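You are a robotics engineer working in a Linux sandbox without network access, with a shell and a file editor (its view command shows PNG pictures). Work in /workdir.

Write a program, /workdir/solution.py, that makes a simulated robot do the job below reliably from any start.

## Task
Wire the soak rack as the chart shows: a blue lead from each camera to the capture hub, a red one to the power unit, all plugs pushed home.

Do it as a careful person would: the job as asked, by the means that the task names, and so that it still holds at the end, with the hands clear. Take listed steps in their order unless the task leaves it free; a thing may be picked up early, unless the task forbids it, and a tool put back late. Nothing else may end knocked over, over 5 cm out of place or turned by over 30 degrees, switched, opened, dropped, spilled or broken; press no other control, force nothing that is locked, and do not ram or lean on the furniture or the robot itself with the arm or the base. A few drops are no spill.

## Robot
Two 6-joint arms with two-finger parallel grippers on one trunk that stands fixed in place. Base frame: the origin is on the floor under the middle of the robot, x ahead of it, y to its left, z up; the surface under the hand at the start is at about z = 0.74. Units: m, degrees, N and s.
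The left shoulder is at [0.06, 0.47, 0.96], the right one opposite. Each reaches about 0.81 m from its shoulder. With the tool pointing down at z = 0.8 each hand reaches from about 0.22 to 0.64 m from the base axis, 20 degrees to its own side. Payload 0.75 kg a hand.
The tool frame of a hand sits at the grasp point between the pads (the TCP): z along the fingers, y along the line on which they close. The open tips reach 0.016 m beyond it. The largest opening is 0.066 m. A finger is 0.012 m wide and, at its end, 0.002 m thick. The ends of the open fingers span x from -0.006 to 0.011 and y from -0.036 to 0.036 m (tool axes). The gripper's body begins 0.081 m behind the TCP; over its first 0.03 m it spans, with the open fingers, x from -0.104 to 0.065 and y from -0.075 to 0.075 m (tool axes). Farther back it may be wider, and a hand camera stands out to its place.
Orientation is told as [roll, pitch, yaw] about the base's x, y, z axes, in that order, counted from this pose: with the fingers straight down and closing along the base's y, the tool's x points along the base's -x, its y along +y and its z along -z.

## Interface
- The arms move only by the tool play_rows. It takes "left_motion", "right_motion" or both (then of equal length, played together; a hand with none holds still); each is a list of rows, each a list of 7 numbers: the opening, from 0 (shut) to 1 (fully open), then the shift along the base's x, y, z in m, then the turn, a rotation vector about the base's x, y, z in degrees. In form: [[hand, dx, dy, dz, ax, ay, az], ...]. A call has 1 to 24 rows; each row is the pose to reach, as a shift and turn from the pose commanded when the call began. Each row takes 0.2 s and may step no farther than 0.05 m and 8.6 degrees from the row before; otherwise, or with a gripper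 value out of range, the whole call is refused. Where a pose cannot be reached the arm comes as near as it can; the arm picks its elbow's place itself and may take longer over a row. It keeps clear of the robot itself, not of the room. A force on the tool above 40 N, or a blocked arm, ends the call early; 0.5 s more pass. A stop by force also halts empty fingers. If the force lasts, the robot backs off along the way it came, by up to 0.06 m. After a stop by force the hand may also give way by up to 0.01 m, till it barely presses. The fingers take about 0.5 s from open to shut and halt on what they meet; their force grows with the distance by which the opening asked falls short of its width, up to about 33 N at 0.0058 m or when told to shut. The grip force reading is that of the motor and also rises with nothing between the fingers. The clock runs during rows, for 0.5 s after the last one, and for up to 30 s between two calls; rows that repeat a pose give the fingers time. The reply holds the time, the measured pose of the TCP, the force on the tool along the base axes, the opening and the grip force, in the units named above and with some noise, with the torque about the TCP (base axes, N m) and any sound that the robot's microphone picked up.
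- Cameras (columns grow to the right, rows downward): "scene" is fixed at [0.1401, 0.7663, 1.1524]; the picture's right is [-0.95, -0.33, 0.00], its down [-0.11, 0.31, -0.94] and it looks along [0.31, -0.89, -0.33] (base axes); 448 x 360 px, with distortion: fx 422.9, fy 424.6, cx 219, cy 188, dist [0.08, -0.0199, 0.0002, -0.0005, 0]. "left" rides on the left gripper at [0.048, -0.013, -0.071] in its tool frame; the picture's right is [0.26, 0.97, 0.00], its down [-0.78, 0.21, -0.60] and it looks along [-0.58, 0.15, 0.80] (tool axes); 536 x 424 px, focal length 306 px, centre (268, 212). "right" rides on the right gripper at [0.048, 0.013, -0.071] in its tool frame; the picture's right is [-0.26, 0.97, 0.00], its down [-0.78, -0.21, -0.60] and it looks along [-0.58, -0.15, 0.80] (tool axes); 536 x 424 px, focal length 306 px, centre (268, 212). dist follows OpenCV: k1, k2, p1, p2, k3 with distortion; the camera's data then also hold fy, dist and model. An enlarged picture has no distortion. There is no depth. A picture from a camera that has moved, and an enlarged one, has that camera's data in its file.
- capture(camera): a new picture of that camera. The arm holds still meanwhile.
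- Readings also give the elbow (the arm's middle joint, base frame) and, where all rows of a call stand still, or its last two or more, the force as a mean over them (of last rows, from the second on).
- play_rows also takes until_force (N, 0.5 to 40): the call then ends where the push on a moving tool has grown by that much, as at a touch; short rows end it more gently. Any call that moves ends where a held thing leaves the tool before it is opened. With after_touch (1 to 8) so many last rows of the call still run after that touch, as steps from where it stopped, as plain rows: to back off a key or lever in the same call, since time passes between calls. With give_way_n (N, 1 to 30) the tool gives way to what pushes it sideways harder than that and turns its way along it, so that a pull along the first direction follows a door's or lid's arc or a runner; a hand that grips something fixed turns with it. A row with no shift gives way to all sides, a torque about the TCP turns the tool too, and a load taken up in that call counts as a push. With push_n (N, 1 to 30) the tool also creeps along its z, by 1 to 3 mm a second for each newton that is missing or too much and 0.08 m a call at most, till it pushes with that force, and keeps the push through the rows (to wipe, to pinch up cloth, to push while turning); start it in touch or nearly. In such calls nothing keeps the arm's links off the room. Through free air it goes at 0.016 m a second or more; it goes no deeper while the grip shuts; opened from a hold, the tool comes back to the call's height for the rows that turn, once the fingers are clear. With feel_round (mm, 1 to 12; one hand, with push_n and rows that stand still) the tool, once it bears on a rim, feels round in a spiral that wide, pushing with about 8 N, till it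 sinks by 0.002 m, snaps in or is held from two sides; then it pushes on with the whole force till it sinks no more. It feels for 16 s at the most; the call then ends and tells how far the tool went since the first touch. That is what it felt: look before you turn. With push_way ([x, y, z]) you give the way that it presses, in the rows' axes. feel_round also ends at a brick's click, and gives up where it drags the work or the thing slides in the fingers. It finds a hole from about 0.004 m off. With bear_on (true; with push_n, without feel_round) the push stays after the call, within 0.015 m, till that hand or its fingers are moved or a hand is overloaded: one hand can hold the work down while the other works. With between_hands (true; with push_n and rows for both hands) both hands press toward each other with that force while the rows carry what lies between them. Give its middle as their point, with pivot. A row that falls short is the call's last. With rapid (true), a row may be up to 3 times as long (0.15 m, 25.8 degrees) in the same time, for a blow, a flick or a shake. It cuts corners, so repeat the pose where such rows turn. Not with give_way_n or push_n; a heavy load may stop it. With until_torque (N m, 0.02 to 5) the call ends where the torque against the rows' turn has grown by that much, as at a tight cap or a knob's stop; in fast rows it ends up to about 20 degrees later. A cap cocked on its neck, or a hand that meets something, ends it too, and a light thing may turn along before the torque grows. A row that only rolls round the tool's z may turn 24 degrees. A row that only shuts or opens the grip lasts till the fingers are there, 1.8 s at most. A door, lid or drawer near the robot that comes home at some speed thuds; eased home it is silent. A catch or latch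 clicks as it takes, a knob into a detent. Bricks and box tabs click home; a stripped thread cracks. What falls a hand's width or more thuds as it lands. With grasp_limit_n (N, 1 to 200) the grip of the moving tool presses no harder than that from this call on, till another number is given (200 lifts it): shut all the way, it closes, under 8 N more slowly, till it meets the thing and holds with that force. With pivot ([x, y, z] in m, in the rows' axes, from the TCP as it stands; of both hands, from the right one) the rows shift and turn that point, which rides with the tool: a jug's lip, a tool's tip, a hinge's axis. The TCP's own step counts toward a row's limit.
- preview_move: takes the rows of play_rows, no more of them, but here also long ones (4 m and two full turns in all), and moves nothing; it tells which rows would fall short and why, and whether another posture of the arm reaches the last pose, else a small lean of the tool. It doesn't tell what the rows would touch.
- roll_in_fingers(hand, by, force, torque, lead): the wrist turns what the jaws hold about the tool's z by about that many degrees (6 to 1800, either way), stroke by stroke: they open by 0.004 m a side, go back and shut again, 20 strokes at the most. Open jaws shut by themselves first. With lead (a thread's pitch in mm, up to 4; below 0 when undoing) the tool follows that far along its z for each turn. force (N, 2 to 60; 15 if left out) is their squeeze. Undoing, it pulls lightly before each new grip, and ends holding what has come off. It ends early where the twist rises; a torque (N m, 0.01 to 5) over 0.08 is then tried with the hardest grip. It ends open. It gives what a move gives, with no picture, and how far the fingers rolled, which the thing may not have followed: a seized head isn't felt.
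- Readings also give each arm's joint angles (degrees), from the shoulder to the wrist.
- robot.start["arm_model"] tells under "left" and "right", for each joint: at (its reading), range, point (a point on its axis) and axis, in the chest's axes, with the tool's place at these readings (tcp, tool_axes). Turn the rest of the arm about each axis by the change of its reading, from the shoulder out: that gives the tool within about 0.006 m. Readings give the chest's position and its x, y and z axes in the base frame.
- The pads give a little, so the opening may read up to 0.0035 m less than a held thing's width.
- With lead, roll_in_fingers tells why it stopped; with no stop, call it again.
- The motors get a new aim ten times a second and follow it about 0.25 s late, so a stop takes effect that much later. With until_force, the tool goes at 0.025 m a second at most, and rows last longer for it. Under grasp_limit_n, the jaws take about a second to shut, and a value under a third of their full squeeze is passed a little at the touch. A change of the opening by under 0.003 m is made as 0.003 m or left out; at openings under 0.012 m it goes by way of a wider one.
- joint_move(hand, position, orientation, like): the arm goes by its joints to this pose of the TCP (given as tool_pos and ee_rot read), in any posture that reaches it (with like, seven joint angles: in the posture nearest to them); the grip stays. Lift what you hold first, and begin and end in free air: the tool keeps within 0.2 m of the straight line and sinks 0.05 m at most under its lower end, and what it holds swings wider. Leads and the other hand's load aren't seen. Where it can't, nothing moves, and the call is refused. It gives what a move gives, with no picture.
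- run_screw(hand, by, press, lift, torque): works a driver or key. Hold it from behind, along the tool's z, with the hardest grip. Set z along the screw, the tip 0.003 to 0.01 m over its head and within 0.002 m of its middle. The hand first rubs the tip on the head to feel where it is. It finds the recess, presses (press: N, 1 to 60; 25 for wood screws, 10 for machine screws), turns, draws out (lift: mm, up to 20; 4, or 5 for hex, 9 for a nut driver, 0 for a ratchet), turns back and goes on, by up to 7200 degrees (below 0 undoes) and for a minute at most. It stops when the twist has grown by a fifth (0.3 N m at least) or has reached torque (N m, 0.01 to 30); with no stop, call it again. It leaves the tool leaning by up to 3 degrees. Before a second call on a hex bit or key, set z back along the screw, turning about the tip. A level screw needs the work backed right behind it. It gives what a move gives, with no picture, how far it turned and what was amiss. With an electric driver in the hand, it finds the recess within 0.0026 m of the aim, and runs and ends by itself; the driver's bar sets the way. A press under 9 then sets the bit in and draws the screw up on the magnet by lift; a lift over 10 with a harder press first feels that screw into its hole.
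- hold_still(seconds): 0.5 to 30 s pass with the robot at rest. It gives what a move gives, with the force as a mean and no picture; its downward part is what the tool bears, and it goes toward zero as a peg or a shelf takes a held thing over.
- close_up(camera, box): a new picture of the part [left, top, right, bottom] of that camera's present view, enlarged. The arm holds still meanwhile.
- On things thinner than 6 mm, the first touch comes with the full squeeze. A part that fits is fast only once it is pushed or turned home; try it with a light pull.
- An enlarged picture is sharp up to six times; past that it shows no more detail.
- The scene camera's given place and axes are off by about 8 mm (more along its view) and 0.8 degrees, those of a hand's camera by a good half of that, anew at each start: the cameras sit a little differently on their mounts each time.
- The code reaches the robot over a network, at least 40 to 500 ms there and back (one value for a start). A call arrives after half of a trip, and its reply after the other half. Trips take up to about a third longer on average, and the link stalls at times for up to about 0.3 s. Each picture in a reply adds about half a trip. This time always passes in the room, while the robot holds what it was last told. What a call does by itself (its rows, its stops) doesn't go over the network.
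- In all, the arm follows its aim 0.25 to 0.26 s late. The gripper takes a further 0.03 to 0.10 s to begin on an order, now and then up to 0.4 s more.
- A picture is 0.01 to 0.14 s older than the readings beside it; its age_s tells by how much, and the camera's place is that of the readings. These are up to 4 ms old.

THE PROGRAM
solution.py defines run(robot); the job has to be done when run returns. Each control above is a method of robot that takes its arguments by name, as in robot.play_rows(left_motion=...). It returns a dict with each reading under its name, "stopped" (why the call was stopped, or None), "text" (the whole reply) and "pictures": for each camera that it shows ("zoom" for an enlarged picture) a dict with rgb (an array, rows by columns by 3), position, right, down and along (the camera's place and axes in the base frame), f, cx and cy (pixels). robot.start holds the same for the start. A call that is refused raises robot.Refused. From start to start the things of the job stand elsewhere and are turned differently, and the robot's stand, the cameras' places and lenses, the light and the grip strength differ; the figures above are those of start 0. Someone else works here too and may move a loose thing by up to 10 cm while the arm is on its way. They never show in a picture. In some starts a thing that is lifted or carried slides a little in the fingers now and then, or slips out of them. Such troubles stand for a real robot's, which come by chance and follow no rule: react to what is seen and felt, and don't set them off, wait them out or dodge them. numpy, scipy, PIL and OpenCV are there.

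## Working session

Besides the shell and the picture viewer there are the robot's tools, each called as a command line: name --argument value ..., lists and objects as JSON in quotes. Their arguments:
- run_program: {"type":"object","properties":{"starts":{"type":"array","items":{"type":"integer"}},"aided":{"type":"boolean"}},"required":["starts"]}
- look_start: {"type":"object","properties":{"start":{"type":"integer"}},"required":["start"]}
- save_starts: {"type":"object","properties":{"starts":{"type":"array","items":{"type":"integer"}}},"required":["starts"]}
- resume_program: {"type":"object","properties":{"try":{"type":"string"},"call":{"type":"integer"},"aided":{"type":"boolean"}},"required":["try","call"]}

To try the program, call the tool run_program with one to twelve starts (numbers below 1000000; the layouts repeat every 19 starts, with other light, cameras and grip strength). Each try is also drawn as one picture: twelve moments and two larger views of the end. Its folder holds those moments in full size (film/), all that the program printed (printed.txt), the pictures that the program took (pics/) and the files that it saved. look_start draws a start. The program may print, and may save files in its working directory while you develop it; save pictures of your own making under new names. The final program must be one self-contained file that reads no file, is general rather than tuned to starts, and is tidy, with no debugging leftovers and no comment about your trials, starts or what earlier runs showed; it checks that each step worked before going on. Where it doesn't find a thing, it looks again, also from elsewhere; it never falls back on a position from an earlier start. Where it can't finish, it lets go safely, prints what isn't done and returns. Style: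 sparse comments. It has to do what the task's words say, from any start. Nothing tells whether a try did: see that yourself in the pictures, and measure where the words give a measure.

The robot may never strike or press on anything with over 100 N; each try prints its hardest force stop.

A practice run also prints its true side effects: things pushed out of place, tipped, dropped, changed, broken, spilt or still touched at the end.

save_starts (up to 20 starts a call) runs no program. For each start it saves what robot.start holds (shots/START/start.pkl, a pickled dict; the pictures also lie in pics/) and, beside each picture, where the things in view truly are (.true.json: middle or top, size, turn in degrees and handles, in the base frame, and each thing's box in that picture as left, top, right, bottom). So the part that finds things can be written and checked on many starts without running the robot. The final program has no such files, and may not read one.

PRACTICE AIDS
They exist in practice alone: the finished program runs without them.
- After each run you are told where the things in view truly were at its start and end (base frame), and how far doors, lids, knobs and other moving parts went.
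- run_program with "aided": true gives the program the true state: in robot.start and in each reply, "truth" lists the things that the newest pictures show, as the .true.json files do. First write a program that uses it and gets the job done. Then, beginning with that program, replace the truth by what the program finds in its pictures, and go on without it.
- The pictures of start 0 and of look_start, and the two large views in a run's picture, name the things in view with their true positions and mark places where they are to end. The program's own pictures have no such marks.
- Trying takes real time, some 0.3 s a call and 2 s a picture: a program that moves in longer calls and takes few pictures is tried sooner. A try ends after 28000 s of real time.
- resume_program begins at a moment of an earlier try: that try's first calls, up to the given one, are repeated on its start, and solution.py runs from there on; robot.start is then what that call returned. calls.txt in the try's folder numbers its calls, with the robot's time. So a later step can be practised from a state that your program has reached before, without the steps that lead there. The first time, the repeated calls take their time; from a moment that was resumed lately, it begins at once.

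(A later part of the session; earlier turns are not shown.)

```bash
cd /workdir; cat src/p4_plugs.py
```

```text
# Plugs. A plug's frame sits where the metal leaves the body, with x along the metal.

SIZES = {"blue": (0.016, 0.010, 0.0018), "red": (0.012, 0.012, 0.001)}  # width, height, edge
BODY = 0.028
NECK = 0.010
METAL = 0.010


def plug_parts(colour, width, height, edge):
    """Points on the convex parts of a plug: body, strain relief, start of the cable, metal."""
    a = np.radians(np.arange(0, 360, 10))
    quarter = np.radians(np.arange(0, 91, 15))

    def ring(x, radius):
        return np.c_[np.full(len(a), x), radius * np.cos(a), radius * np.sin(a)]

    rims = [(x, edge * np.cos(b)) for b in quarter
            for x in (edge * (np.sin(b) - 1), edge * (1 - np.sin(b)) - BODY)]
    if colour == "red":
        body = np.vstack([ring(x, width / 2 - edge + r) for x, r in rims])
        metal = np.vstack([ring(0, 0.0028), ring(METAL, 0.0028)])
    else:
        out = np.sign(ring(0, 1) + 1e-9) * [0, width / 2 - edge, height / 2 - edge]
        body = np.vstack([ring(x, r) + out for x, r in rims])
        metal = np.array(list(itertools.product((0, METAL), (-0.006, 0.006), (-0.0023, 0.0023))))
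    end = -BODY - NECK
    return (body, np.vstack([ring(-BODY, 0.0039), ring(end, 0.0025)]),
            np.vstack([ring(end, 0.0026), ring(end - 0.02, 0.004)]), metal)


PARTS = {colour: plug_parts(colour, *size) for colour, size in SIZES.items()}


def outline(view, colour, T, against_metal=True):
    """Points along a plug's outline in a view, with their outward directions in the picture."""
    hulls = []
    from_behind = apply(inverse(T), view.T[:3, 3])[0] < 0
    for part in PARTS[colour][:3 if against_metal and from_behind else 4]:
        points = apply(T, part)
        px = view.project(points).astype(np.float32)
        order = cv2.convexHull(px, returnPoints=False).ravel()
        hulls.append((points[order], px[order]))
    spacing = view.f * 0.0008 / max(0.03, view.local(T[:3, 3])[2])
    found = []
    for k, (points, px) in enumerate(hulls[:2]):
        sides = np.roll(px, -1, 0) - px
        ends = np.r_[0, np.cumsum(norm(sides, axis=1))]
        at = np.arange(0, ends[-1], max(spacing, 1.5))
        i = np.searchsorted(ends, at, "right") - 1
        share = ((at - ends[i]) / np.diff(ends)[i])[:, None]
        keep = np.ones(len(at), bool)
        for _, other in hulls[:k] + hulls[k + 1:]:
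            keep &= [cv2.pointPolygonTest(other, p.tolist(), True) < -spacing * 0.7
                     for p in px[i] + share * sides[i]]
        normals = sides[i] @ [[0, -1], [1, 0]] / np.diff(ends)[i, None]
        found.append(np.c_[points[i] + share * (np.roll(points, -1, 0) - points)[i], normals][keep])
    found = np.vstack(found)
    return found[:, :3], found[:, 3:]


def find_edges(view, colour, px, normals, reach, any_ground):
    """Distance from each point to the nearest edge of something of the plug's colour."""
    steps = np.arange(-reach - 3, reach + 3.1, 0.5)
    rgb = sample(view.smooth, px[:, None] + steps[:, None] * normals[:, None])
    tints, steps = tint(rgb, colour), steps[6:-6]
    inside, outside = tints[:, :-12], tints[:, 12:]
    strength = tints[:, 4:-8] - tints[:, 8:-4]
    if any_ground:
        light = np.log(rgb.sum(2) + 20)
        strength = np.maximum(strength, 0) + 0.25 * np.abs(light[:, 4:-8] - light[:, 8:-4])
        usable = (inside > 0.07) & (outside < inside) & (strength > 0.035)
    else:
        usable = (inside > 0.12) & (outside < 0.08) & (strength > 0.08)
    rows = np.arange(len(px))
    best = np.argmax(usable * strength / (1 + (steps / reach) ** 2), axis=1)
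    change = rgb[:, 4:-8] - rgb[:, 8:-4]
    slope = np.einsum("nsc,nc->ns", change, change[rows, best])
    slope *= np.abs(steps - steps[best, None]) <= 2.5
    slope = np.clip(slope - 0.5 * slope.max(1, keepdims=True), 0, None)
    return slope @ steps / (slope.sum(1) + 1e-9), usable[rows, best]


def fit_plug(view, colour, T, doubt, search, free, any_ground=False):
    """Fits a plug's pose to its outline. Doubt is the expected error along and about its axes.

    Returns the pose and the share of the outline in plain view that was found.
    """
    centre = pose(None, [-BODY / 2, 0, 0])
    T = expected = T @ centre
    axes = np.kron(np.eye(2), T[:3, :3])
    prior = axes @ np.diag(np.asarray(doubt, float) ** -2) @ axes.T
    for reach in np.geomspace(search, 0.0007, 9):
        scale = view.f / max(0.03, view.local(T[:3, 3])[2])
        points, normals = outline(view, colour, T @ inverse(centre), any_ground)
        px = view.project(points)
        seen = ((px > 3) & (px < view.size - 4)).all(1)
        seen &= sample(free, (px + 2 * normals)[None])[0] > 0.5
        if seen.sum() < 0.25 * len(seen):
            return expected @ inverse(centre), 0.0
        points, normals, px = points[seen], normals[seen], px[seen]
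        error, usable = find_edges(view, colour, px, normals, max(2, round(reach * scale)), any_ground)
        soft = max(0.7, reach * scale / 6)
        weight = usable / (1 + (error / soft) ** 2) / (4 * soft ** 2)
        slope = np.einsum("ni,nia->na", normals, view.slopes(points))
        J = np.c_[slope, np.cross(points - T[:3, 3], slope)]
        T = moved(T, np.linalg.solve((J.T * weight) @ J + prior,
                                     (J.T * weight) @ error + prior @ twist(expected, T)))
    hits = usable & (np.abs(error) < max(1.0, 0.0002 * scale))
    return T @ inverse(centre), hits.sum() / max(len(hits), 0.6 * len(seen))


def best_fit(view, colour, guesses, doubt, fingers, oddness=lambda T: 0):
    """The best fit in a close view from these first guesses; an odd pose has to fit better."""
    free, fits = unhidden(view, fingers), []
    for T in guesses:
        fits.append(fit_plug(view, colour, T, doubt, 0.003, free, True))
        if fits[-1][1] - oddness(fits[-1][0]) > 0.9:
            break
    return max(fits, key=lambda fit: fit[1] - oddness(fit[0]))


def refit(view, colour, T):
    """The fit of a loose plug near this pose; it may lean on a cable or be rolled by its own."""
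    def oddness(fit):
        return (colour == "blue") * abs(roll_of(fit)) / 500 + 8 * max(0, middle(fit)[2] - middle(T)[2] - 0.003)

    guesses = [varied(T, x=x) for x in (0, -0.004, 0.004)] + [varied(T, z=0.004)]
    if colour == "blue":
        guesses += [varied(T, z=0.002, roll=roll) for roll in (20, -20, 45, -45, 90)]
    return best_fit(view, colour, guesses, [0.004, 0.003, 0.002, 0.2, 0.1, 0.1], view.fingers, oddness)


def seek_leaning(view, colour, others):
    """The fit of a plug in any attitude, as when a cable holds it up, on a view's thickest spot."""
    rack = np.array(list(itertools.product(*BOXES[0].T)))
    free = unhidden(view, [*view.fingers, rack, *(plug.hull() for plug in others)])
    mask = (tint(view.smooth, colour) > 0.09) * free
    thick = cv2.distanceTransform(np.pad(mask, 1).astype(np.uint8), cv2.DIST_L2, 5)[1:-1, 1:-1]
    _, parts = cv2.connectedComponents((thick > 0.8 * thick.max()).astype(np.uint8))
    spot = np.argwhere(parts == parts.flat[np.argmax(thick)]).mean(0)[::-1]
    eye, ray = view.T[:3, 3], view.T[:3, :3] @ [*(spot - view.centre) / view.f, 1]
    rolls, guesses = (0, 45, -45, 90) if colour == "blue" else (0,), []
    for pitch, roll, yaw in itertools.product((0, 25, -25, 45, 65), rolls, range(0, 360, 20)):
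        centre = eye + ray * (0.008 + 0.0003 * abs(pitch) - eye[2]) / ray[2]
        guesses.append(pose(euler(roll, pitch, yaw), centre) @ pose(None, [BODY / 2, 0, 0]))
    if thick.max() < 0.0038 * view.f / view.local(centre)[2]:
        return guesses[0], 0.0
    return best_fit(view, colour, guesses, [0.005] * 3 + [0.2] * 3, view.fingers,
                    lambda T: 20 * max(0, abs(lowest(colour, T) - 0.003) - 0.005))


def lowest(colour, T):
    return apply(T, np.vstack([*PARTS[colour][:2], PARTS[colour][3]]))[:, 2].min()


def turned_round(T):
    return T @ pose(euler(0, 0, 180), [-BODY, 0, 0])


def varied(T, x=0, z=0, roll=0, pitch=0):
    """A plug's pose shifted and turned about its middle."""
    centre = pose(None, [-BODY / 2, 0, 0])
    return T @ centre @ pose(euler(roll, pitch, 0), [x, 0, z]) @ inverse(centre)


def lying(colour, x, y, yaw):
    """Pose of a plug that lies on the table with the middle of its body at x, y."""
    return pose(euler(0, 0, yaw), [x, y, SIZES[colour][1] / 2]) @ pose(None, [BODY / 2, 0, 0])


def roll_of(T, near=0):
    """A plug is the same either way up; of its two rolls, the one nearest to this."""
    return near + (angles(T)[0] - near + 90) % 180 - 90


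def middle(T):
    return apply(T, [-BODY / 2, 0, 0])


def plug_stencils(colour):
    x, y = np.mgrid[32:-33:-1, 32:-33:-1] * 0.001
    half = SIZES[colour][0] / 2
    stencils = []
    for a in np.radians(np.arange(0, 360, 10)):
        along, aside = x * np.cos(a) + y * np.sin(a), np.abs(y * np.cos(a) - x * np.sin(a))
        body = (np.abs(along) < BODY / 2) & (aside < half)
        neck = (along < -BODY / 2) & (along > -0.028) & (aside < 0.0025)
        nose = (along > 0.018) & (along < 0.026) & (aside < 0.004)
        flanks = (np.abs(along) < 0.021) & (np.abs(aside - half - 0.005) < 0.002)
        stencils.append(sum(weight * part / part.sum() for weight, part in
                            ((0.7, body), (0.3, neck), (-0.2, nose), (-0.6, flanks))))
    return np.array(stencils, np.float32)


PLUG_STENCILS = {colour: plug_stencils(colour) for colour in SIZES}
PLAN_CORNER, PLAN_SIZE = np.array([0.15, 0.58]), (1160, 550)


def plan_view(view, image, height=0.005):
    """The image as a plan of the table, at a millimetre a pixel with the rack at the top."""
    return view.flatten(image, [*PLAN_CORNER, height], [0, -0.001, 0], [-0.001, 0, 0], PLAN_SIZE)


def unhidden(view, hulls):
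    """Mask of the pixels that these convex things leave free."""
    free = np.ones(view.size[::-1], np.float32)
    for hull in hulls:
        if view.local(hull)[:, 2].max() > 0.02:
            cv2.fillConvexPoly(free, cv2.convexHull(view.project(hull).astype(np.int32)), 0)
    return free


def behind_boxes(view):
    """Outline in the plan of the part of the table that the boxes cover or hide."""
    eye = view.T[:3, 3]
    corners = np.array(list(itertools.product((-0.003, 0.15), (-0.323, 0.323), (0.005, BOX_TOP + 0.002))))
    cast = eye + (corners - eye) * (eye[2] - 0.005) / np.maximum(eye[2] - corners[:, 2:], 0.02)
    return cv2.convexHull(((PLAN_CORNER - cast[:, :2]) * 1000)[:, ::-1].astype(np.int32))


def find_plugs(view, colour, hulls=()):
    """Loose plugs in a view, each with the share of its outline that was found."""
    free = unhidden(view, [*view.fingers, *hulls])
    plan = plan_view(view, np.clip(tint(view.smooth, colour) / 0.16, 0, 1) * free)
    cv2.fillConvexPoly(plan, behind_boxes(view), 0)
    plan[:33] = plan[-33:] = plan[:, :33] = plan[:, -33:] = 0
    depth = cv2.distanceTransform((plan > 0.5).astype(np.uint8), cv2.DIST_L2, 5)
    rows, columns = np.nonzero((depth[::2, ::2] > 4.4) & (depth[::2, ::2] < 16))
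    if not len(rows):
        return []
    windows = np.lib.stride_tricks.sliding_window_view(plan, (65, 65))
    stencils = PLUG_STENCILS[colour].reshape(36, -1)
    scores = windows[2 * rows - 32, 2 * columns - 32].reshape(len(rows), -1) @ stencils.T
    places = PLAN_CORNER - 0.002 * np.c_[rows, columns]
    found = []
    for _ in range(14):
        k, turn = np.unravel_index(np.argmax(scores), scores.shape)
        if scores[k, turn] < 0.5:
            break
        guesses = [lying(colour, *places[k], 10 * turn + flip) for flip in (0, 180)
                   if scores[k, (turn + flip // 10) % 36] > scores[k, turn] - 0.2]
        fits = [fit_plug(view, colour, T, [0.006, 0.004, 0.001, 0.05, 0.05, 0.2], 0.005, free) for T in guesses]
        if colour == "blue" and max(share for _, share in fits) < 0.8:  # it may stand on its edge
            for guess, roll in itertools.product(guesses, (90, 45, -45)):
                T, share = fit_plug(view, colour, varied(guess, z=0.003, roll=roll),
                                    [0.006, 0.004, 0.001, 0.2, 0.05, 0.2], 0.005, free)
                if share > 0.85 and middle(T)[0] < -BODY / 2:
                    fits.append((lying(colour, *middle(T)[:2], heading(T)), share - 0.2))
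        found.append(max(fits, key=lambda fit: fit[1]))
        scores[norm(places - places[k], axis=1) < 0.011] = 0
    return distinct(found)


def distinct(found):
    """The best of the finds at each place."""
    kept = []
    for T, share in sorted(found, key=lambda find: -find[1]):
        gaps = [np.abs(apply(inverse(other), middle(T)) + [BODY / 2, 0, 0]) for other, _ in kept]
        if share > 0.5 and not any(x < 0.024 and y < 0.008 for x, y, _ in gaps):
            kept.append((T, share))
    return kept


# Cables

def coloured(view):
    return np.maximum(tint(view.smooth, "blue"), tint(view.smooth, "red")) > 0.09


def follow_cable(view, T):
    """Points, a millimetre apart, along the start of a loose plug's cable."""
    scale = view.f / max(0.1, view.local(T[:3, 3])[2])
    core = cv2.GaussianBlur(coloured(view).astype(np.float32), (0, 0), 0.0012 * scale)
    paths = apply(T, [[[-BODY - NECK, y / 2000, 0]] for y in range(-4, 5)]) * [1, 1, 0] + [0, 0, 0.004]
    yaws, costs = np.full(len(paths), np.radians(heading(T))), np.zeros(len(paths))
    turns = np.radians(np.arange(-24, 25, 2))
    for _ in range(11):
        paths, yaws = np.repeat(paths, len(turns), 0), np.add.outer(yaws, turns).ravel()
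        ways = np.c_[np.cos(yaws), np.sin(yaws), 0 * yaws]
        pieces = paths[:, -1:] - 0.001 * np.arange(1, 11)[:, None] * ways[:, None]
        px = view.project(pieces)
        misfit = np.where(((px > 0) & (px < view.size)).all(2), np.abs(sample(core, px) - 0.88), 0.1)
        costs = np.add.outer(costs, 4 * turns ** 2).ravel() + misfit.mean(1)
        order = np.argsort(costs)
        _, firsts = np.unique(np.round(np.c_[pieces[:, -1] * 2000, yaws * 30])[order], axis=0, return_index=True)
        best = order[np.sort(firsts)[:150]]
        paths, yaws, costs = np.hstack([paths, pieces])[best], yaws[best], costs[best]
    px = view.project(paths[0])
    on_cable = ((px > 0) & (px < view.size)).all(1) & (sample(core, px[None])[0] > 0.5)
    return paths[0, :np.argmin([*on_cable, False])]


def unevenness(view, colour, points):
    """How much the shading changes along a piece of cable, as it does where another lies on it."""
    way = points[-1] - points[0]
    asides = np.outer(np.linspace(-0.0012, 0.0012, 5), np.cross(way / norm(way), [0, 0, 1]))
    lines = cv2.resize(points, (3, 4 * len(points))) + asides[:, None]
    light = np.log(sample(view.smooth, view.project(lines))[..., 2 if colour == "blue" else 0] + 10)
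    return np.abs(np.diff(cv2.GaussianBlur(light, (0, 0), 1.5, sigmaY=0.1))).sum()


def lies_on(view, upper, lower):
    """Whether the cable of one loose plug lies on that of another where they first cross."""
    paths = [follow_cable(view, plug.T) for plug in (upper, lower)]
    gaps = norm(paths[0][:, None] - paths[1], axis=2)
    if min(gaps.shape) < 10 or gaps.min() > 0.0015:
        return False
    crossing = np.unravel_index(np.argmin(gaps + 2e-5 * np.arange(len(paths[1]))), gaps.shape)
    reach = min((gaps.min(0) < 0.003).sum() // 2 + 2, 12)
    above, below = (unevenness(view, plug.colour, path[max(0, k - reach):k + reach + 1])
                    for plug, path, k in zip((upper, lower), paths, crossing))
    log('  crossing', upper.name, crossing, round(below / above, 2))  #D
    return below > 1.3 * above


# The chart

def read_chart(view):
    """The columns of the chart that a view shows whole, each as a score and its entries."""
    down = -0.001 * euler(0, 30, 0)[:, 2]
    flat = view.flatten(view.rgb, [0.19, 0.35, 0.15] - 170 * down, [0, -0.001, 0], down, (700, 280))
    ink = 255 - flat.min(2).astype(np.float32)
    paper = cv2.dilate(cv2.blur(flat, (3, 3)), np.ones((25, 25))).astype(np.float32)
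    balanced = 200 * (flat + np.float32(20)) / (paper + 20)
    columns = {}
    for column, names in (("camera", CAMERAS), ("blue", "1234"), ("red", "1234")):
        best = 0.8
        for scale in (0.92, 0.98, 1.04, 1.1):
            scores = {}
            for name in names:
                stencil = cv2.resize(STENCILS[name][3:-3], None, fx=scale, fy=scale)
                h, w = stencil.shape
                padded = np.pad(ink, ((h // 2, h), (w // 2, w)), "edge")
                score = cv2.matchTemplate(padded, cv2.GaussianBlur(stencil, (0, 0), 1),
                                          cv2.TM_CCOEFF_NORMED)[:280, :700]
                if column != "camera":
                    score *= cv2.blur(tint(balanced, column), (21, 29)) > 0.02
                scores[name] = cv2.dilate(score, np.ones((9, 11)))
            pitch = round(44 * scale)
            for order in itertools.permutations(names):
                score = np.min([scores[name][k * pitch:280 - (3 - k) * pitch]
                                for k, name in enumerate(order)], 0).max()
                if score > best:
                    best, columns[column] = score, (score, order)
    return columns
```

```bash
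cd /workdir; cat src/p6_plan.py
```

```text
# Planning

GRIP_AT, NECK_AT = -0.0145, -0.037
PITCHES = (-22, -18, -26, -15, -30, -34, -38, -42)
ON_EDGE = 45
SPAN = 0.33
ROW_X = -0.184  # where plugs wait, behind the bows of the finished cables
LANES = np.arange(-0.40, 0.401, 0.01)
LANE_STEP = 9


class Plug:
    def __init__(self, colour, T):
        self.colour, self.T = colour, T
        self.mate = self.socket = None
        self.name = f"{colour} plug"
        self.seated = False
        self.fumbles = self.misses = self.presses = 0
        self.cleared = []  # the plugs whose cables have been taken off its own

    @property
    def in_socket(self):
        return self.T[2, 3] > 0.025 and self.T[0, 3] > -METAL

    @property
    def roll(self):
        return roll_of(self.T) if self.colour == "blue" else 0

    def hull(self):
        return apply(self.T, np.vstack(PARTS[self.colour][:2])[::7] * [1, 1.3, 1.4])


def shifted(T, x=0.0, y=0.0, z=0.0):
    return moved(T, np.array([x, y, z]))


def upright(T, roll=0):
    """A plug's pose with another roll."""
    return pose(euler(roll, *angles(T)[1:]), T[:3, 3])


def grasp_pose(T, pitch, along=GRIP_AT, turn=0, roll=0):
    """Takes a plug by its sides, with the fingertips level with its underside, or well below its neck."""
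    R = euler(roll, 0, heading(T)) @ tool([0, 0, 0], pitch, turn)[:3, :3]
    tip = apply(T, [along, 0, 0])
    tilt = abs(np.sin(np.radians(roll)))
    depth, floor = (0.0052, 0.0008 + 0.014 * tilt) if along > -BODY else (0.015, 0.005 * tilt)
    tip = tip + upright(T, roll)[:3, 2] * max(-depth, floor - tip[2])
    tip[2] += 0.0053 * abs(np.sin(np.radians(pitch)))
    return pose(R, tip - R @ FINGERTIP)


class Hold(NamedTuple):
    """A way to take a plug: which arm, how the hand stands to it, and by its body or its neck."""
    arm: Arm
    pitch: float
    turn: float = 0
    lean: float = 0
    by_neck: bool = False

    def roll(self, T):
        """How far the hand follows a rolled plug; the closing fingers do the rest."""
        roll = roll_of(T)
        return 0 if self.by_neck else np.clip(roll - np.clip(roll, -10, 10), -30, 30)

    def pose(self, T, along=None):
        along = along or (NECK_AT if self.by_neck else GRIP_AT)
        return grasp_pose(T, self.pitch, along, self.turn, self.lean + self.roll(T))

    def held(self, plug):
        """The plug's pose in the hand once the fingers have closed."""
        keeps_roll = self.by_neck and plug.colour == "blue"
        roll = roll_of(plug.T, self.lean) if keeps_roll else self.roll(plug.T)
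        return inverse(self.pose(plug.T)) @ upright(plug.T, roll)

    def ease(self, T):
        return self.arm.ease(self.pose(T), 0.006 if self.by_neck else 0.028)

    def lays(self, plug, T):
        """Whether the arm, holding a plug so, can lay it at T."""
        return resting_pose(self.arm, plug, self.held(plug), T, (), 4) is not None

    def fouls(self, T, plugs):
        """Whether the fingers would touch another plug that is in its socket."""
        openings = (0.006, 0.012) if self.by_neck else (0.012, 0.028)
        points = apply(self.pose(T), np.vstack([hand_points(opening) for opening in openings]))
        gaps = [(points - plug.T[:3, 3]).T for plug in plugs if plug.in_socket and plug.T is not T]
        return any(((x > -0.04) & (np.abs(y) < 0.01) & (z < 0.008)).any() for x, y, z in gaps)


def list_holds(arms, plug, plugs, by_neck, turn=0):
    """The ways to take a plug off the table, the plainest first."""
    if abs(wrap(heading(plug.T) + turn)) > 165 or abs(plug.roll) > ON_EDGE and not by_neck:
        return []
    leans = sorted((0, 15, -15, 28, -28, 38, -38) if by_neck else (0,),
                   key=lambda lean: np.hypot(lean, (plug.roll - lean + 90) % 180 - 90))
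    pitches = (0, 12) if by_neck and turn else sorted(
        (-20, -10, -30, 0, -40, 12, 24), key=lambda pitch: abs(pitch + 19 - angles(plug.T)[1] * (not turn)))
    holds = [Hold(arm, pitch, turn, lean, by_neck) for lean in leans for pitch in pitches for arm in arms]
    holds = [hold for hold in holds if hold.ease(plug.T) > 3 and not hold.fouls(plug.T, plugs)]
    return holds[plug.fumbles // 2:] + holds[:plug.fumbles // 2]


def best_seat(arm, plug, held):
    """Ease and tool pose with the plug home; a round plug may go in with the hand leaning."""
    seats = []
    for roll in (0, 12, 24) if plug.colour == "red" else (0,):
        seat = plug.socket @ pose(euler(-arm.sign * roll, 0, 0)) @ inverse(held)
        seats.append((min(arm.ease(seat), 14) - 0.05 * roll, seat))
    return max(seats, key=lambda seat: seat[0])


def plan_direct(arms, plug, T):
    """The hold that takes a plug from this pose to its socket, if any."""
    if abs(heading(T)) > 155 or abs(roll_of(T)) > ON_EDGE:
        return None
    best, plan = 4, None
    for arm, pitch in itertools.product(arms, PITCHES):
        hold = Hold(arm, pitch + angles(T)[1])
        penalty = 0.15 * abs(pitch - PITCHES[0])
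        if 14 - penalty > best and hold.ease(T) > best + penalty:
            held = inverse(hold.pose(T)) @ upright(T, hold.roll(T))
            ease = min(hold.ease(T), best_seat(arm, plug, held)[0])
            if ease - penalty > best:
                best, plan = ease - penalty, hold
    return plan


def free_places(arms, plug, clutter, yaws=(0, 25, -25), at_least=0.0):
    """Places to lay a plug, free and near ones first, from where it can go on even if it swings."""
    clear = cv2.distanceTransform((clutter < 0.5).astype(np.uint8), cv2.DIST_L2, 5) * 0.001
    here, places = middle(plug.T), []
    for x, y, yaw in itertools.product(np.arange(-0.125, -0.21, -0.015), np.arange(-0.36, 0.37, 0.015), yaws):
        T = lying(plug.colour, x, y, yaw)
        way = norm((middle(T) - here)[:2])
        if way < at_least or plug.mate.seated and norm(T[:3, 3] - plug.mate.T[:3, 3]) > SPAN:
            continue
        cells = (PLAN_CORNER - apply(T, [[-0.026, 0, 0], [-0.014, 0, 0], [0.004, 0, 0]])[:, :2]) * 1000
        crowding = max(0, 0.022 - clear[tuple(cells.astype(int).T)].min())
        places.append((20 * crowding + way + 0.001 * abs(yaw), x, y, yaw))
    twisted = np.clip(plug.roll, -40, 40)
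    for swing, roll in ((35, twisted), (15, twisted), (0, 0)):
        for _, x, y, yaw in sorted(places):
            sprung = np.clip(heading(plug.T), yaw - 1.5 * swing, yaw + 1.5 * swing)
            if all(plan_direct(arms, plug, upright(lying(plug.colour, x, y, landed), roll))
                   for landed in {sprung, yaw, yaw - swing, yaw + swing}):
                yield lying(plug.colour, x, y, yaw)


def grounded(plug, held, hand):
    """The tool's pose at the height where the held plug or a fingertip is just above the table."""
    return shifted(hand, z=max(0.001 - lowest(plug.colour, hand @ held), 0.005 - apply(hand, FINGERTIP)[2]))


def resting_pose(arm, plug, held, T, tilts=range(-50, 71, 10), margin=2):
    """The tool's pose that lays a held plug at T, as flat as the arm can; None if it cannot."""
    for tilt, roll in sorted(itertools.product((*tilts, angles(plug.T)[1]), (0, 10, -10, 20, -20)), key=norm):
        goal = grounded(plug, held, varied(T, roll=roll, pitch=tilt) @ inverse(held))
        if arm.ease(goal) > margin:
            return goal
    return None


def plan_relay(arms, plug, plugs, clutter, neck_first):
    """The hold and the free place that bring a plug into better reach."""
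    for by_neck, turn in itertools.product((neck_first, not neck_first), (0, 180)):
        holds = list_holds(arms, plug, plugs, by_neck, turn)
        yaws = np.sign(heading(plug.T)) * np.array([30, 70]) if turn else (0, 25, -25)
        for T in free_places(arms, plug, clutter, yaws, 0.03) if holds else ():
            for hold in holds:
                if hold.lays(plug, T):
                    return hold, T
    raise Failed("it lies out of reach")


def pair_up(plugs):
    """Untouched leads lie folded, with their two plugs side by side."""
    def cost(a, b):
        x, y, _ = apply(inverse(a.T), b.T[:3, 3])
        turn = wrap(heading(a.T) - heading(b.T))
        return np.log1p((x / 0.006) ** 2 + ((abs(y) - 0.048) / 0.004) ** 2 + (turn / 8) ** 2)

    def pairings(rest):
        if not rest:
            yield []
        for other in rest[1:]:
            for more in pairings([plug for plug in rest[1:] if plug is not other]):
                yield [(rest[0], other), *more]

    leads = min(pairings(plugs), key=lambda leads: sum(cost(a, b) + cost(b, a) for a, b in leads))
    for a, b in leads:
        a.mate, b.mate = b, a
    return leads


def assign(leads, colour, ports):
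    """Gives each lead the camera whose sockets lie nearest, left plug to left socket."""
    box = {"blue": "hub", "red": "power unit"}[colour]
    wires = [sorted([(bay_y(camera, colour), f"camera {camera}"),
                     (port_y(colour, ports[camera]), f"{box} port {ports[camera]}")]) for camera in CAMERAS]
    leads = [sorted(lead, key=lambda plug: plug.T[1, 3]) for lead in leads]
    costs = [[abs(lane_of(lead) - wire[0][0]) ** 3 + abs(lane_of(lead) - wire[1][0]) ** 3 for wire in wires]
             for lead in leads]
    for i, j in zip(*linear_sum_assignment(costs)):
        for plug, (y, name) in zip(leads[i], wires[j]):
            plug.socket, plug.name = pose(None, [0, y, SOCKET_Z]), f"{colour} plug for {name}"


def work_order(leads, middle_y):
    """The plugs lead by lead: inner leads first, but last those whose slack will loop far back."""
    def rank(lead):
        span = abs(lead[0].socket[1, 3] - lead[1].socket[1, 3])
        return span < 0.2, abs(lane_of(lead) - middle_y)

    def upset(first):
        """A lead's first plug should neither cross over the second nor drag it."""
        y, goal, mate = first.T[1, 3], first.socket[1, 3], first.mate.T[1, 3]
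        beyond = np.sign(y - mate) * (goal - mate)
        return 25 * max(0, 0.02 - beyond) + 10 * max(0, beyond - 0.25) + abs(goal - y)

    return [plug for lead in sorted(leads, key=rank) for plug in sorted(lead, key=upset)]


def lane_of(lead, along=0):
    return np.mean([apply(plug.T, [along, 0, 0])[1] for plug in lead])


def out_of_the_way(plug):
    """Whether a plug lies where no finished cable will come."""
    return plug.T[0, 3] < ROW_X + 0.03 or abs(plug.T[1, 3]) > 0.325


def squeeze(poses, others):
    """How far plugs at the other poses, with their cables, reach into these plugs' finger room."""
    def axis(T, end):
        return T[:2, 3] + np.arange(0, end, -0.01)[:, None] * T[:2, 0]

    return sum(max(0, 0.024 - norm(axis(T, -BODY)[:, None] - axis(other, -0.2), axis=2).min())
               for T in poses for other in others) / 0.024


def lane_poses(lead, y):
    side = np.sign(lead[0].T[1, 3] - lead[1].T[1, 3])
    return [lying(plug.colour, ROW_X, y + aside * side, 0) for plug, aside in zip(lead, (0.023, -0.023))]


def share_lanes(costs):
    """The lane for each lead, a lane's width apart, at the least cost in all."""
    @functools.cache
    def fill(rest, first):
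        if not rest or first >= len(LANES):
            return 1e6 * len(rest), ()
        options = [fill(rest, first + 1)]
        for k in rest:
            cost, lanes = fill(rest - {k}, first + LANE_STEP)
            options.append((cost + costs[k][first], ((k, first), *lanes)))
        return min(options)

    return fill(frozenset(range(len(costs))), 0)[1]


def plan_tidying(leads, done):
    """The next lead to draw back into a lane of its own, as its plugs and their new poses."""
    poses = [[plug.T for plug in lead] for lead in leads]
    blocks = np.array([[squeeze(b, a) * (a is not b) for b in poses] for a in poses])
    costs, stays = [], []
    for k, lead in enumerate(leads):
        hemmed = [T for j in np.flatnonzero(blocks[k] > 0.25) for T in poses[j]]
        move = 1 + ((LANES - lane_of(lead, -0.05)) / 0.05) ** 2
        move += [10 * squeeze(hemmed, lane_poses(lead, y)) for y in LANES]
        here = np.clip(lane_of(lead, min(0, ROW_X - poses[k][0][0, 3])), LANES[0], LANES[-1])
        stay = ((LANES - here) / 0.015) ** 2
        settled = all(map(out_of_the_way, lead)) and not hemmed
        stays.append((stay < move) & (stay < 2) & settled | (done.count(lead) > 2 - settled))
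        costs.append(np.where(stays[k], stay, move))
    moves = []
    for k, lane in share_lanes(costs):
        if not stays[k][lane]:
            goals = lane_poses(leads[k], LANES[lane])
            others = [T for other in poses if other is not poses[k] for T in other]
            trouble = 2 * blocks[:, k].sum() + squeeze(goals, others) + squeeze(others, goals)
            moves.append((round(trouble, 1), 2 * done.count(leads[k]) - LANES[lane], k, goals))
    if not moves:
        return None, []
    _, _, k, goals = min(moves)
    way = np.mean([T[1, 3] for T in goals]) - lane_of(leads[k], ROW_X - poses[k][0][0, 3])
    return leads[k], sorted(zip(leads[k], goals), key=lambda move: -way * move[1][1, 3])


def place_across(plug, other, plugs):
    """The freest place for a plug on the far side of another one."""
    side = -np.sign(apply(inverse(other.T), middle(plug.T))[1])
    rest = [third.T for third in plugs if third is not plug and not third.in_socket]
    y = apply(other.T, [-BODY, 0, 0])[1]
    places = [lying(plug.colour, ROW_X + ahead, y + side * aside, 0)
              for ahead in (0, 0.02) for aside in (0.035, 0.029, 0.023)]
    return min(places, key=lambda T: round(squeeze([T], rest) + squeeze(rest, [T]), 1))


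def plan_shift(arms, plug, T, neck_first=False):
    """The hold that takes a plug from where it lies to another pose on the table, if any."""
    for by_neck in (neck_first, not neck_first):
        for margin, hold in itertools.product((8, 3), list_holds(arms, plug, [], by_neck)):
            if min(hold.ease(plug.T), hold.ease(T)) > margin and hold.lays(plug, T):
                return hold
    return None


def clutter_map(views, plug):
    """Plan of the table that marks all but the bare mat and this plug; later views count most."""
    clutter = np.zeros(PLAN_SIZE[::-1], np.float32)
    for view in views:
        free = unhidden(view, view.fingers)
        marked = plan_view(view, free * coloured(view) * unhidden(view, [plug.hull()]))
        clutter = np.where(plan_view(view, free) > 0.9, marked, clutter)
    return clutter


def choose_grip(view, plug, by_neck):
    """Where along a plug and how wide the fingers come down clear of other leads, and how clear."""
    own = [apply(plug.T, part * [1.03, 1.1, 1.15] + [0.0005, 0, 0])
           for part in PARTS[plug.colour][:3 if by_neck else 2]]
    foreign = coloured(view) * unhidden(view, own + view.fingers)
    R = euler(0, 0, heading(plug.T))
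    origin = plug.T[:3, 3] + R @ [-0.06, -0.04, -0.001]
    flat = view.flatten(foreign, origin, R[:, 1] / 2000, R[:, 0] / 2000, (161, 161))
    clear = cv2.distanceTransform((flat < 0.5).astype(np.uint8), cv2.DIST_L2, 5) / 2000
    x, y = np.mgrid[:161, :161] / 2000 - np.array([0.06, 0.04])[:, None, None]
    if by_neck:
        best, half, places, gaps = NECK_AT, 0.003, NECK_AT - np.arange(9) / 1000, (0.005, 0.0035, 0.0025)
    else:
        best, half = GRIP_AT, SIZES[plug.colour][0] / 2
        places, gaps = -0.012 - np.arange(13) / 1000, (0.007, 0.005, 0.0035)
    options = []
    for along, gap in itertools.product(places, gaps):
        swept = (np.abs(x - along) < 0.0055) & (np.abs(y) > half + 0.001) & (np.abs(y) < half + gap + 0.0025)
        room = clear[swept].min() - 0.01 * (clear[swept] == 0).mean()
        options.append((min(room, 0.005) - 0.15 * abs(along - best) + 0.3 * gap,
                        along, 2 * (half + gap), room))
    return max(options)[1:]


def in_sight(view, plug):
    return sample(unhidden(view, view.fingers), view.project(plug.hull())[None]).mean() > 0.4


def needs_neck(view, plug):
    """Whether a plug is so hemmed in that it had better be drawn out by its neck."""
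    body, neck = (choose_grip(view, plug, by_neck)[2] for by_neck in (False, True))
    log('  room', round(body * 1e3, 1), round(neck * 1e3, 1), plug.fumbles)  #D
    return (body < min(-0.001, neck)) != plug.fumbles % 2
```

```bash
cd /workdir; cat src/p1_geometry.py src/p5_arm.py
```

```text
"""Wires the soak rack as its chart shows.

All planning is done in the bench frame: origin on the table under the middle of the rack's
face, x into the rack, y to the left, z up. Each arm calibrates itself to that frame on the
labels printed on the boxes, and keeps doing so with every picture that it takes.
"""
import base64
import contextlib
import functools
import itertools
import zlib
from typing import NamedTuple

import cv2
import numpy as np
from scipy.optimize import linear_sum_assignment


# Geometry

def rot(vector):
    return cv2.Rodrigues(np.asarray(vector, float))[0]


def rotvec(matrix):
    return cv2.Rodrigues(np.ascontiguousarray(matrix[:3, :3]))[0].ravel()


def pose(turn=None, place=(0, 0, 0)):
    out = np.eye(4)
    if turn is not None:
        out[:3, :3] = turn
    out[:3, 3] = place
    return out


def euler(roll, pitch, yaw):
    r, p, y = np.radians([roll, pitch, yaw])
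    return rot([0, 0, y]) @ rot([0, p, 0]) @ rot([r, 0, 0])


def angles(R):
    """Roll, pitch and yaw."""
    return np.degrees(np.arctan2([R[2, 1], -R[2, 0], R[1, 0]], [R[2, 2], np.hypot(*R[:2, 0]), R[0, 0]]))


def inverse(T):
    return pose(T[:3, :3].T, -T[:3, :3].T @ T[:3, 3])


def apply(T, points):
    return np.asarray(points, float) @ T[:3, :3].T + T[:3, 3]


def twist(goal, now):
    """Shift and turn that take one pose to another."""
    return np.r_[goal[:3, 3] - now[:3, 3], rotvec(goal[:3, :3] @ now[:3, :3].T)]


def moved(T, step):
    turn = rot(step[3:]) @ T[:3, :3] if len(step) > 3 else T[:3, :3]
    return pose(turn, T[:3, 3] + step[:3])


def heading(T):
    return angles(T)[2]


def wrap(degrees):
    return (degrees + 180) % 360 - 180


norm = np.linalg.norm
DOWN = np.diag([-1.0, 1, -1])


def tint(rgb, colour):
    """Positive on things of that colour, near zero on grey ones, negative on the mat."""
    own, green = rgb[..., 2 if colour == "blue" else 0], rgb[..., 1]
    return (own - green) / (own + green + 6)


class View:
    """A picture with the pose of its camera."""

    def __init__(self, picture, T):
        self.rgb = picture["rgb"]
        self.f = picture["f"]
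        self.centre = np.array([picture["cx"], picture["cy"]]) - 0.5
        self.size = np.array(self.rgb.shape[1::-1])
        self.smooth = cv2.GaussianBlur(self.rgb.astype(np.float32), (0, 0), 0.7)
        self.T = T

    def local(self, points):
        return (np.asarray(points, float) - self.T[:3, 3]) @ self.T[:3, :3]

    def project(self, points):
        c = self.local(points)
        return c[..., :2] / np.maximum(c[..., 2:], 1e-3) * self.f + self.centre

    def slopes(self, points):
        """Change of the points' pixels as the points move."""
        c = self.local(points)
        d = np.zeros((len(c), 2, 3))
        d[:, 0, 0] = d[:, 1, 1] = 1
        d[:, :, 2] = -c[:, :2] / c[:, 2:]
        return (self.f / c[:, 2])[:, None, None] * d @ self.T[:3, :3].T

    def flatten(self, image, origin, across, down, size):
        """The image as it lies on a plane, whose pixel steps are across and down."""
        K = np.array([[self.f, 0, self.centre[0]], [0, self.f, self.centre[1]], [0, 0, 1]])
        H = K @ self.T[:3, :3].T @ np.c_[across, down, np.asarray(origin) - self.T[:3, 3]]
        return cv2.warpPerspective(image, H, size, flags=cv2.INTER_LINEAR | cv2.WARP_INVERSE_MAP)


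def camera_pose(picture):
    axes = np.c_[picture["right"], picture["down"], picture["along"]]
    return pose(rot(rotvec(axes)), picture["position"])


def sample(image, pixels):
    pixels = np.asarray(pixels, np.float32)
    return cv2.remap(image, pixels[..., 0], pixels[..., 1], cv2.INTER_LINEAR,
                     borderMode=cv2.BORDER_REPLICATE)


# Moving an arm

FULL_OPENING = 0.066
TRUNK_FRONT = 0.18
STIFFNESS = 1.3 * np.array([43, 265, 227, 78, 37, 10.4])
UNITS = np.array([1, 1, 1] + [180 / np.pi] * 3)
FINGERTIP = np.array([0.003, 0, 0.016])
FINGER = np.array([[x, y, z] for z, xs, ys in ((0.0168, (-0.0035, 0.0095), (0.0, 0.0035)),
                                               (-0.055, (-0.017, 0.021), (0.006, 0.033)))
                   for x in xs for y in ys])
PALM = np.array([[x, y, -0.081] for x in np.linspace(-0.104, 0.065, 7) for y in (-0.075, 0, 0.075)])
HEELS = np.array([[0.065, 0, -0.081], [0, 0.075, -0.081], [0, -0.075, -0.081]])


class Failed(Exception):
    """A step did not work."""


def tool(place, pitch=0, yaw=0, roll=0):
    """A tool pose; a pitch below zero leans the fingers forward."""
    return pose(euler(roll, 0, yaw) @ euler(0, pitch, 0) @ DOWN, place)


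def between(start, goal, shares):
    """Tool poses on the way to a goal; the hand turns by way of straight ahead, as the wrist must."""
    swing = np.radians([0, 0, heading(goal[:3, :3] @ DOWN) - heading(start[:3, :3] @ DOWN)])
    tilt = rotvec((rot(swing) @ start[:3, :3]).T @ goal[:3, :3])
    return [pose(rot(share * swing) @ start[:3, :3] @ rot(share * tilt),
                 start[:3, 3] + share * (goal - start)[:3, 3]) for share in shares]


@functools.cache
def hand_points(opening):
    """Points on the outside of the gripper, in the tool frame."""
    finger = np.vstack(np.linspace(FINGER[:4], FINGER[4:], 13)) + [0, opening / 2, 0]
    return np.vstack([PALM, finger * [1.2, 1, 1], finger * [1.2, -1, 1]])


class Arm:
    """Drives the soft joints to poses in the bench frame, allowing for sag and friction."""

    def __init__(self, robot, side):
        self.robot, self.side = robot, side
        self.sign = 1 if side == "left" else -1
        self.model = Model(robot.start, side)
        self.grip = 1.0
        self.keep_out = TRUNK_FRONT
        self.snapped = self.popped = False
        self.note(robot.start)
        self.rest, self.bias = self.q.copy(), np.zeros(6)
        self.guess_aim()

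    def guess_aim(self):
        """At the start and after a stop, the pose that the robot is told to hold is not known."""
        self.way, self.trim = np.zeros((2, 6))
        self.aim = self.q + self.lag(self.q, self.way) + self.bias
        self.adrift = True

    def anchor(self, aim):
        """Makes an aim the robot's commanded pose, which rows can only shift."""
        T = self.model.read(aim)[0]
        with contextlib.suppress(self.robot.Refused):
            self.note(self.robot.joint_move(hand=self.side, position=T[:3, 3].tolist(),
                                            orientation=angles(T[:3, :3] @ DOWN).tolist(),
                                            like=np.insert(np.degrees(aim), 2, 0).tolist()))
            self.aim, self.adrift = aim, False
            if self.reply["stopped"]:
                self.guess_aim()
            log('      anchor', self.side, np.degrees(self.q - self.aim), self.reply['stopped'])  #D

    def note(self, reply):
        self.reply = reply
        q = np.radians(self.reading("joint angles"))[JOINTS]
        self.q, _ = self.model.solve(read_pose(reply, self.side), q, self.model.read)
        heard = "".join(line for line in reply["text"].splitlines() if line.startswith("heard"))
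        self.snapped |= "snap" in heard or "click" in heard
        self.popped |= "pop" in heard

    def reading(self, name):
        return self.reply[f"{self.side}_{name}"]

    @property
    def T(self):
        return self.model.true(self.q)[0]

    def lag(self, q, way):
        """How far the joints trail their aims when they move that way."""
        shoulder, elbow, wrist = self.model.loads(*self.model.chain(q))
        friction = np.array([0.07, 0.1 * shoulder, 0.42, 0.18, 0.2, 0.22])
        return np.radians(way * friction + [0, -0.25 * shoulder, -0.4 * elbow, 0, 1.5 * wrist, 0])

    def ease(self, goal, opening=0.028):
        """Degrees by which a pose stays clear of joint limits, full stretch and a straight wrist."""
        if self.model.stretch(goal) > 0.605 or apply(goal, HEELS)[:, 2].min() < 0.024:
            return -90
        points = np.vstack([apply(goal, hand_points(opening)), self.model.wrist(goal)])
        if ((points[:, None] > BOXES[:, 0]) & (points[:, None] < BOXES[:, 1] + 0.004)).all(2).any():
            return -90
        camera_back = apply(goal, self.model.lens()[:3, 3]) - [0.03, 0, 0]
        if apply(inverse(self.model.base()), [*points, camera_back])[:, 0].min() < self.keep_out:
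            return -90
        q, error = self.model.solve(goal, self.rest, self.model.true)
        d = np.degrees(q)
        room = np.degrees(np.abs(self.model.limits - q[:, None])).min()
        return -90 if error > 1e-4 else min(room, (d[2] - 20) / 2, d[4] * np.cos(q[3]))

    def play(self, aims):
        """Sends aims for the joints as rows, with more put in wherever a row would be too long."""
        rows = [self.aim]
        for aim in aims:
            step = twist(self.model.read(aim)[0], self.model.read(rows[-1])[0])
            count = int(max(norm(step[:3]) / 0.045, norm(step[3:]) / 0.125)) + 1
            rows.extend(np.linspace(rows[-1], aim, count + 1)[1:])
        for k in range(1, len(rows), 24):
            first = self.model.read(self.aim)[0]
            motion = [[self.grip, *(twist(self.model.read(row)[0], first) * UNITS).tolist()]
                      for row in rows[k:k + 24]]
            self.note(self.robot.play_rows(**{f"{self.side}_motion": motion}))
            self.aim = rows[k:k + 24][-1]
            if 'heard' in self.reply['text']: log('      ', [l for l in self.reply['text'].splitlines() if l.startswith('heard')])  #D
            if self.reply["stopped"] or "out of reach" in self.reply["text"]:
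                log('      STOP', (self.reply['stopped'] or self.reply['text'][self.reply['text'].find('out of reach'):])[:170], fmt(self.T), self.reading('ft_force'))  #D
                self.guess_aim()
                if "robot's body" in self.reply["text"]:
                    self.keep_out = min(self.keep_out + 0.01, TRUNK_FRONT + 0.04)
                raise Failed(f"the {self.side} arm {self.reply['stopped'] or 'fell short'}")

    def route(self, goals, pace):
        """Joint angles for each row of a straight path through the goals, with a soft end."""
        path, times, last = [self.q], [0], self.T
        for goal in goals:
            whole = twist(goal, last)
            count = int(max(norm(whole[:3]) / 0.015, norm(whole[3:]) / 0.06)) + 1
            for T in between(last, goal, np.arange(1, count + 1) / count):
                q, error = self.model.solve(T, path[-1], self.model.true)
                if error > 0.015:
                    raise Failed(f"a pose is out of the {self.side} arm's reach")
                times.append(times[-1] + max(norm(whole[:3]) / count / pace, 1e-6,
                                             norm(whole[3:]) / count / 0.08,
                                             np.abs(q - path[-1]).max() / 0.1))
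                path.append(q)
            last = goal
        count = int(np.ceil(times[-1])) + (3 if times[-1] > 2 else 1)
        speeds = np.minimum(np.minimum(np.arange(1, count + 1) / 2, np.arange(count, 0, -1) / 4), 1)
        at = np.cumsum(speeds) / speeds.sum() * times[-1]
        return np.array([np.interp(at, times, joint) for joint in np.transpose(path)]).T

    def go(self, *goals, pace=0.03, steady=False):
        """Moves through the goals; steady keeps each joint leaning on its friction as it was."""
        path = self.route(goals, pace)
        far = np.abs(path[-1] - self.q).max() > 0.25
        aims, last = [], self.q
        for k, q in enumerate(path, 1):
            turning = (np.abs(q - last) > 8e-4) & (not steady)
            self.way = np.where(turning, np.sign(q - last), self.way)
            last = np.where(turning, q, last)
            aims.append(q + self.lag(q, self.way) + self.bias + self.trim * (1 - far * k / len(path)))
        self.play(aims + aims[-1:])
        if self.adrift:
            return self.anchor(self.aim)
        T, J = self.model.true(self.q)
        J = J * np.array([1, 1, 1, 0.2, 0.2, 0.2])[:, None]
        error = twist(goals[-1], T) * [1, 1, 1, 0.2, 0.2, 0.2]
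        miss = np.clip(np.linalg.solve(J.T @ J + 0.002 * np.eye(6), J.T @ error), -0.02, 0.02)
        if far:
            self.bias, self.trim = self.bias + 0.15 * miss, 0.3 * miss
        else:
            self.trim = np.clip(self.trim + 0.6 * miss, -0.03, 0.03)

    def settle(self, goal, within, tries=3):
        for _ in range(tries):
            error = twist(goal, self.T)
            if norm(error[:3]) < within and norm(error[3:]) < 20 * within:
                return
            self.go(goal, pace=0.005)

    def lean(self, direction):
        """Readies the joints' friction for a slow move that way."""
        speeds = np.linalg.lstsq(self.model.true(self.q)[1], [*direction, 0, 0, 0], rcond=None)[0]
        self.way = np.clip(speeds / 0.4, -1, 1)

    def press(self, goal, force, point):
        """Moves toward the goal with the aims set so far beyond it that they bear a force along x."""
        q, _ = self.model.solve(goal, self.q, self.model.true)
        T, J = self.model.true(q)
        push = np.array([force, 0, 0])
        load = J.T @ np.r_[push, np.cross(point - T[:3, 3], push)] / STIFFNESS
        aim = q + self.lag(q, self.way) + self.bias + self.trim + load
        count = int(np.abs(aim - self.aim).max() / 0.015) + 2
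        self.play([*np.linspace(self.aim, aim, count + 1)[1:], aim])

    def slacken(self):
        """Takes all load off the hand where it stands."""
        self.way = np.zeros(6)
        self.press(self.T, 0, self.T[:3, 3])

    def set_opening(self, width):
        self.grip = float(min(1, width / FULL_OPENING))
        self.play([self.aim] * 3)

    def look(self):
        picture = self.robot.capture(camera=self.side)["pictures"][self.side]
        self.view = self.model.view(picture, self.q)
        self.view.tool = self.view.T @ inverse(self.model.lens())
        finger = FINGER + [0, self.reading("opening") / 2, 0]
        self.view.fingers = [apply(self.view.tool, finger * [1, side, 1])
                             for side in (-self.sign, self.sign)]  # the nearer one first
        return self.view

    def zoom(self, point, factor=3):
        """An enlarged picture around a point; look() comes first."""
        half = self.view.size / 2 / factor
        centre = np.clip(self.view.project(point), half, self.view.size - half)
        box = [int(v) for v in (*(centre - half), *(centre + half))]
        view = View(self.robot.close_up(camera=self.side, box=box)["pictures"]["zoom"], self.view.T)
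        view.tool, view.fingers = self.view.tool, self.view.fingers
        return view
```

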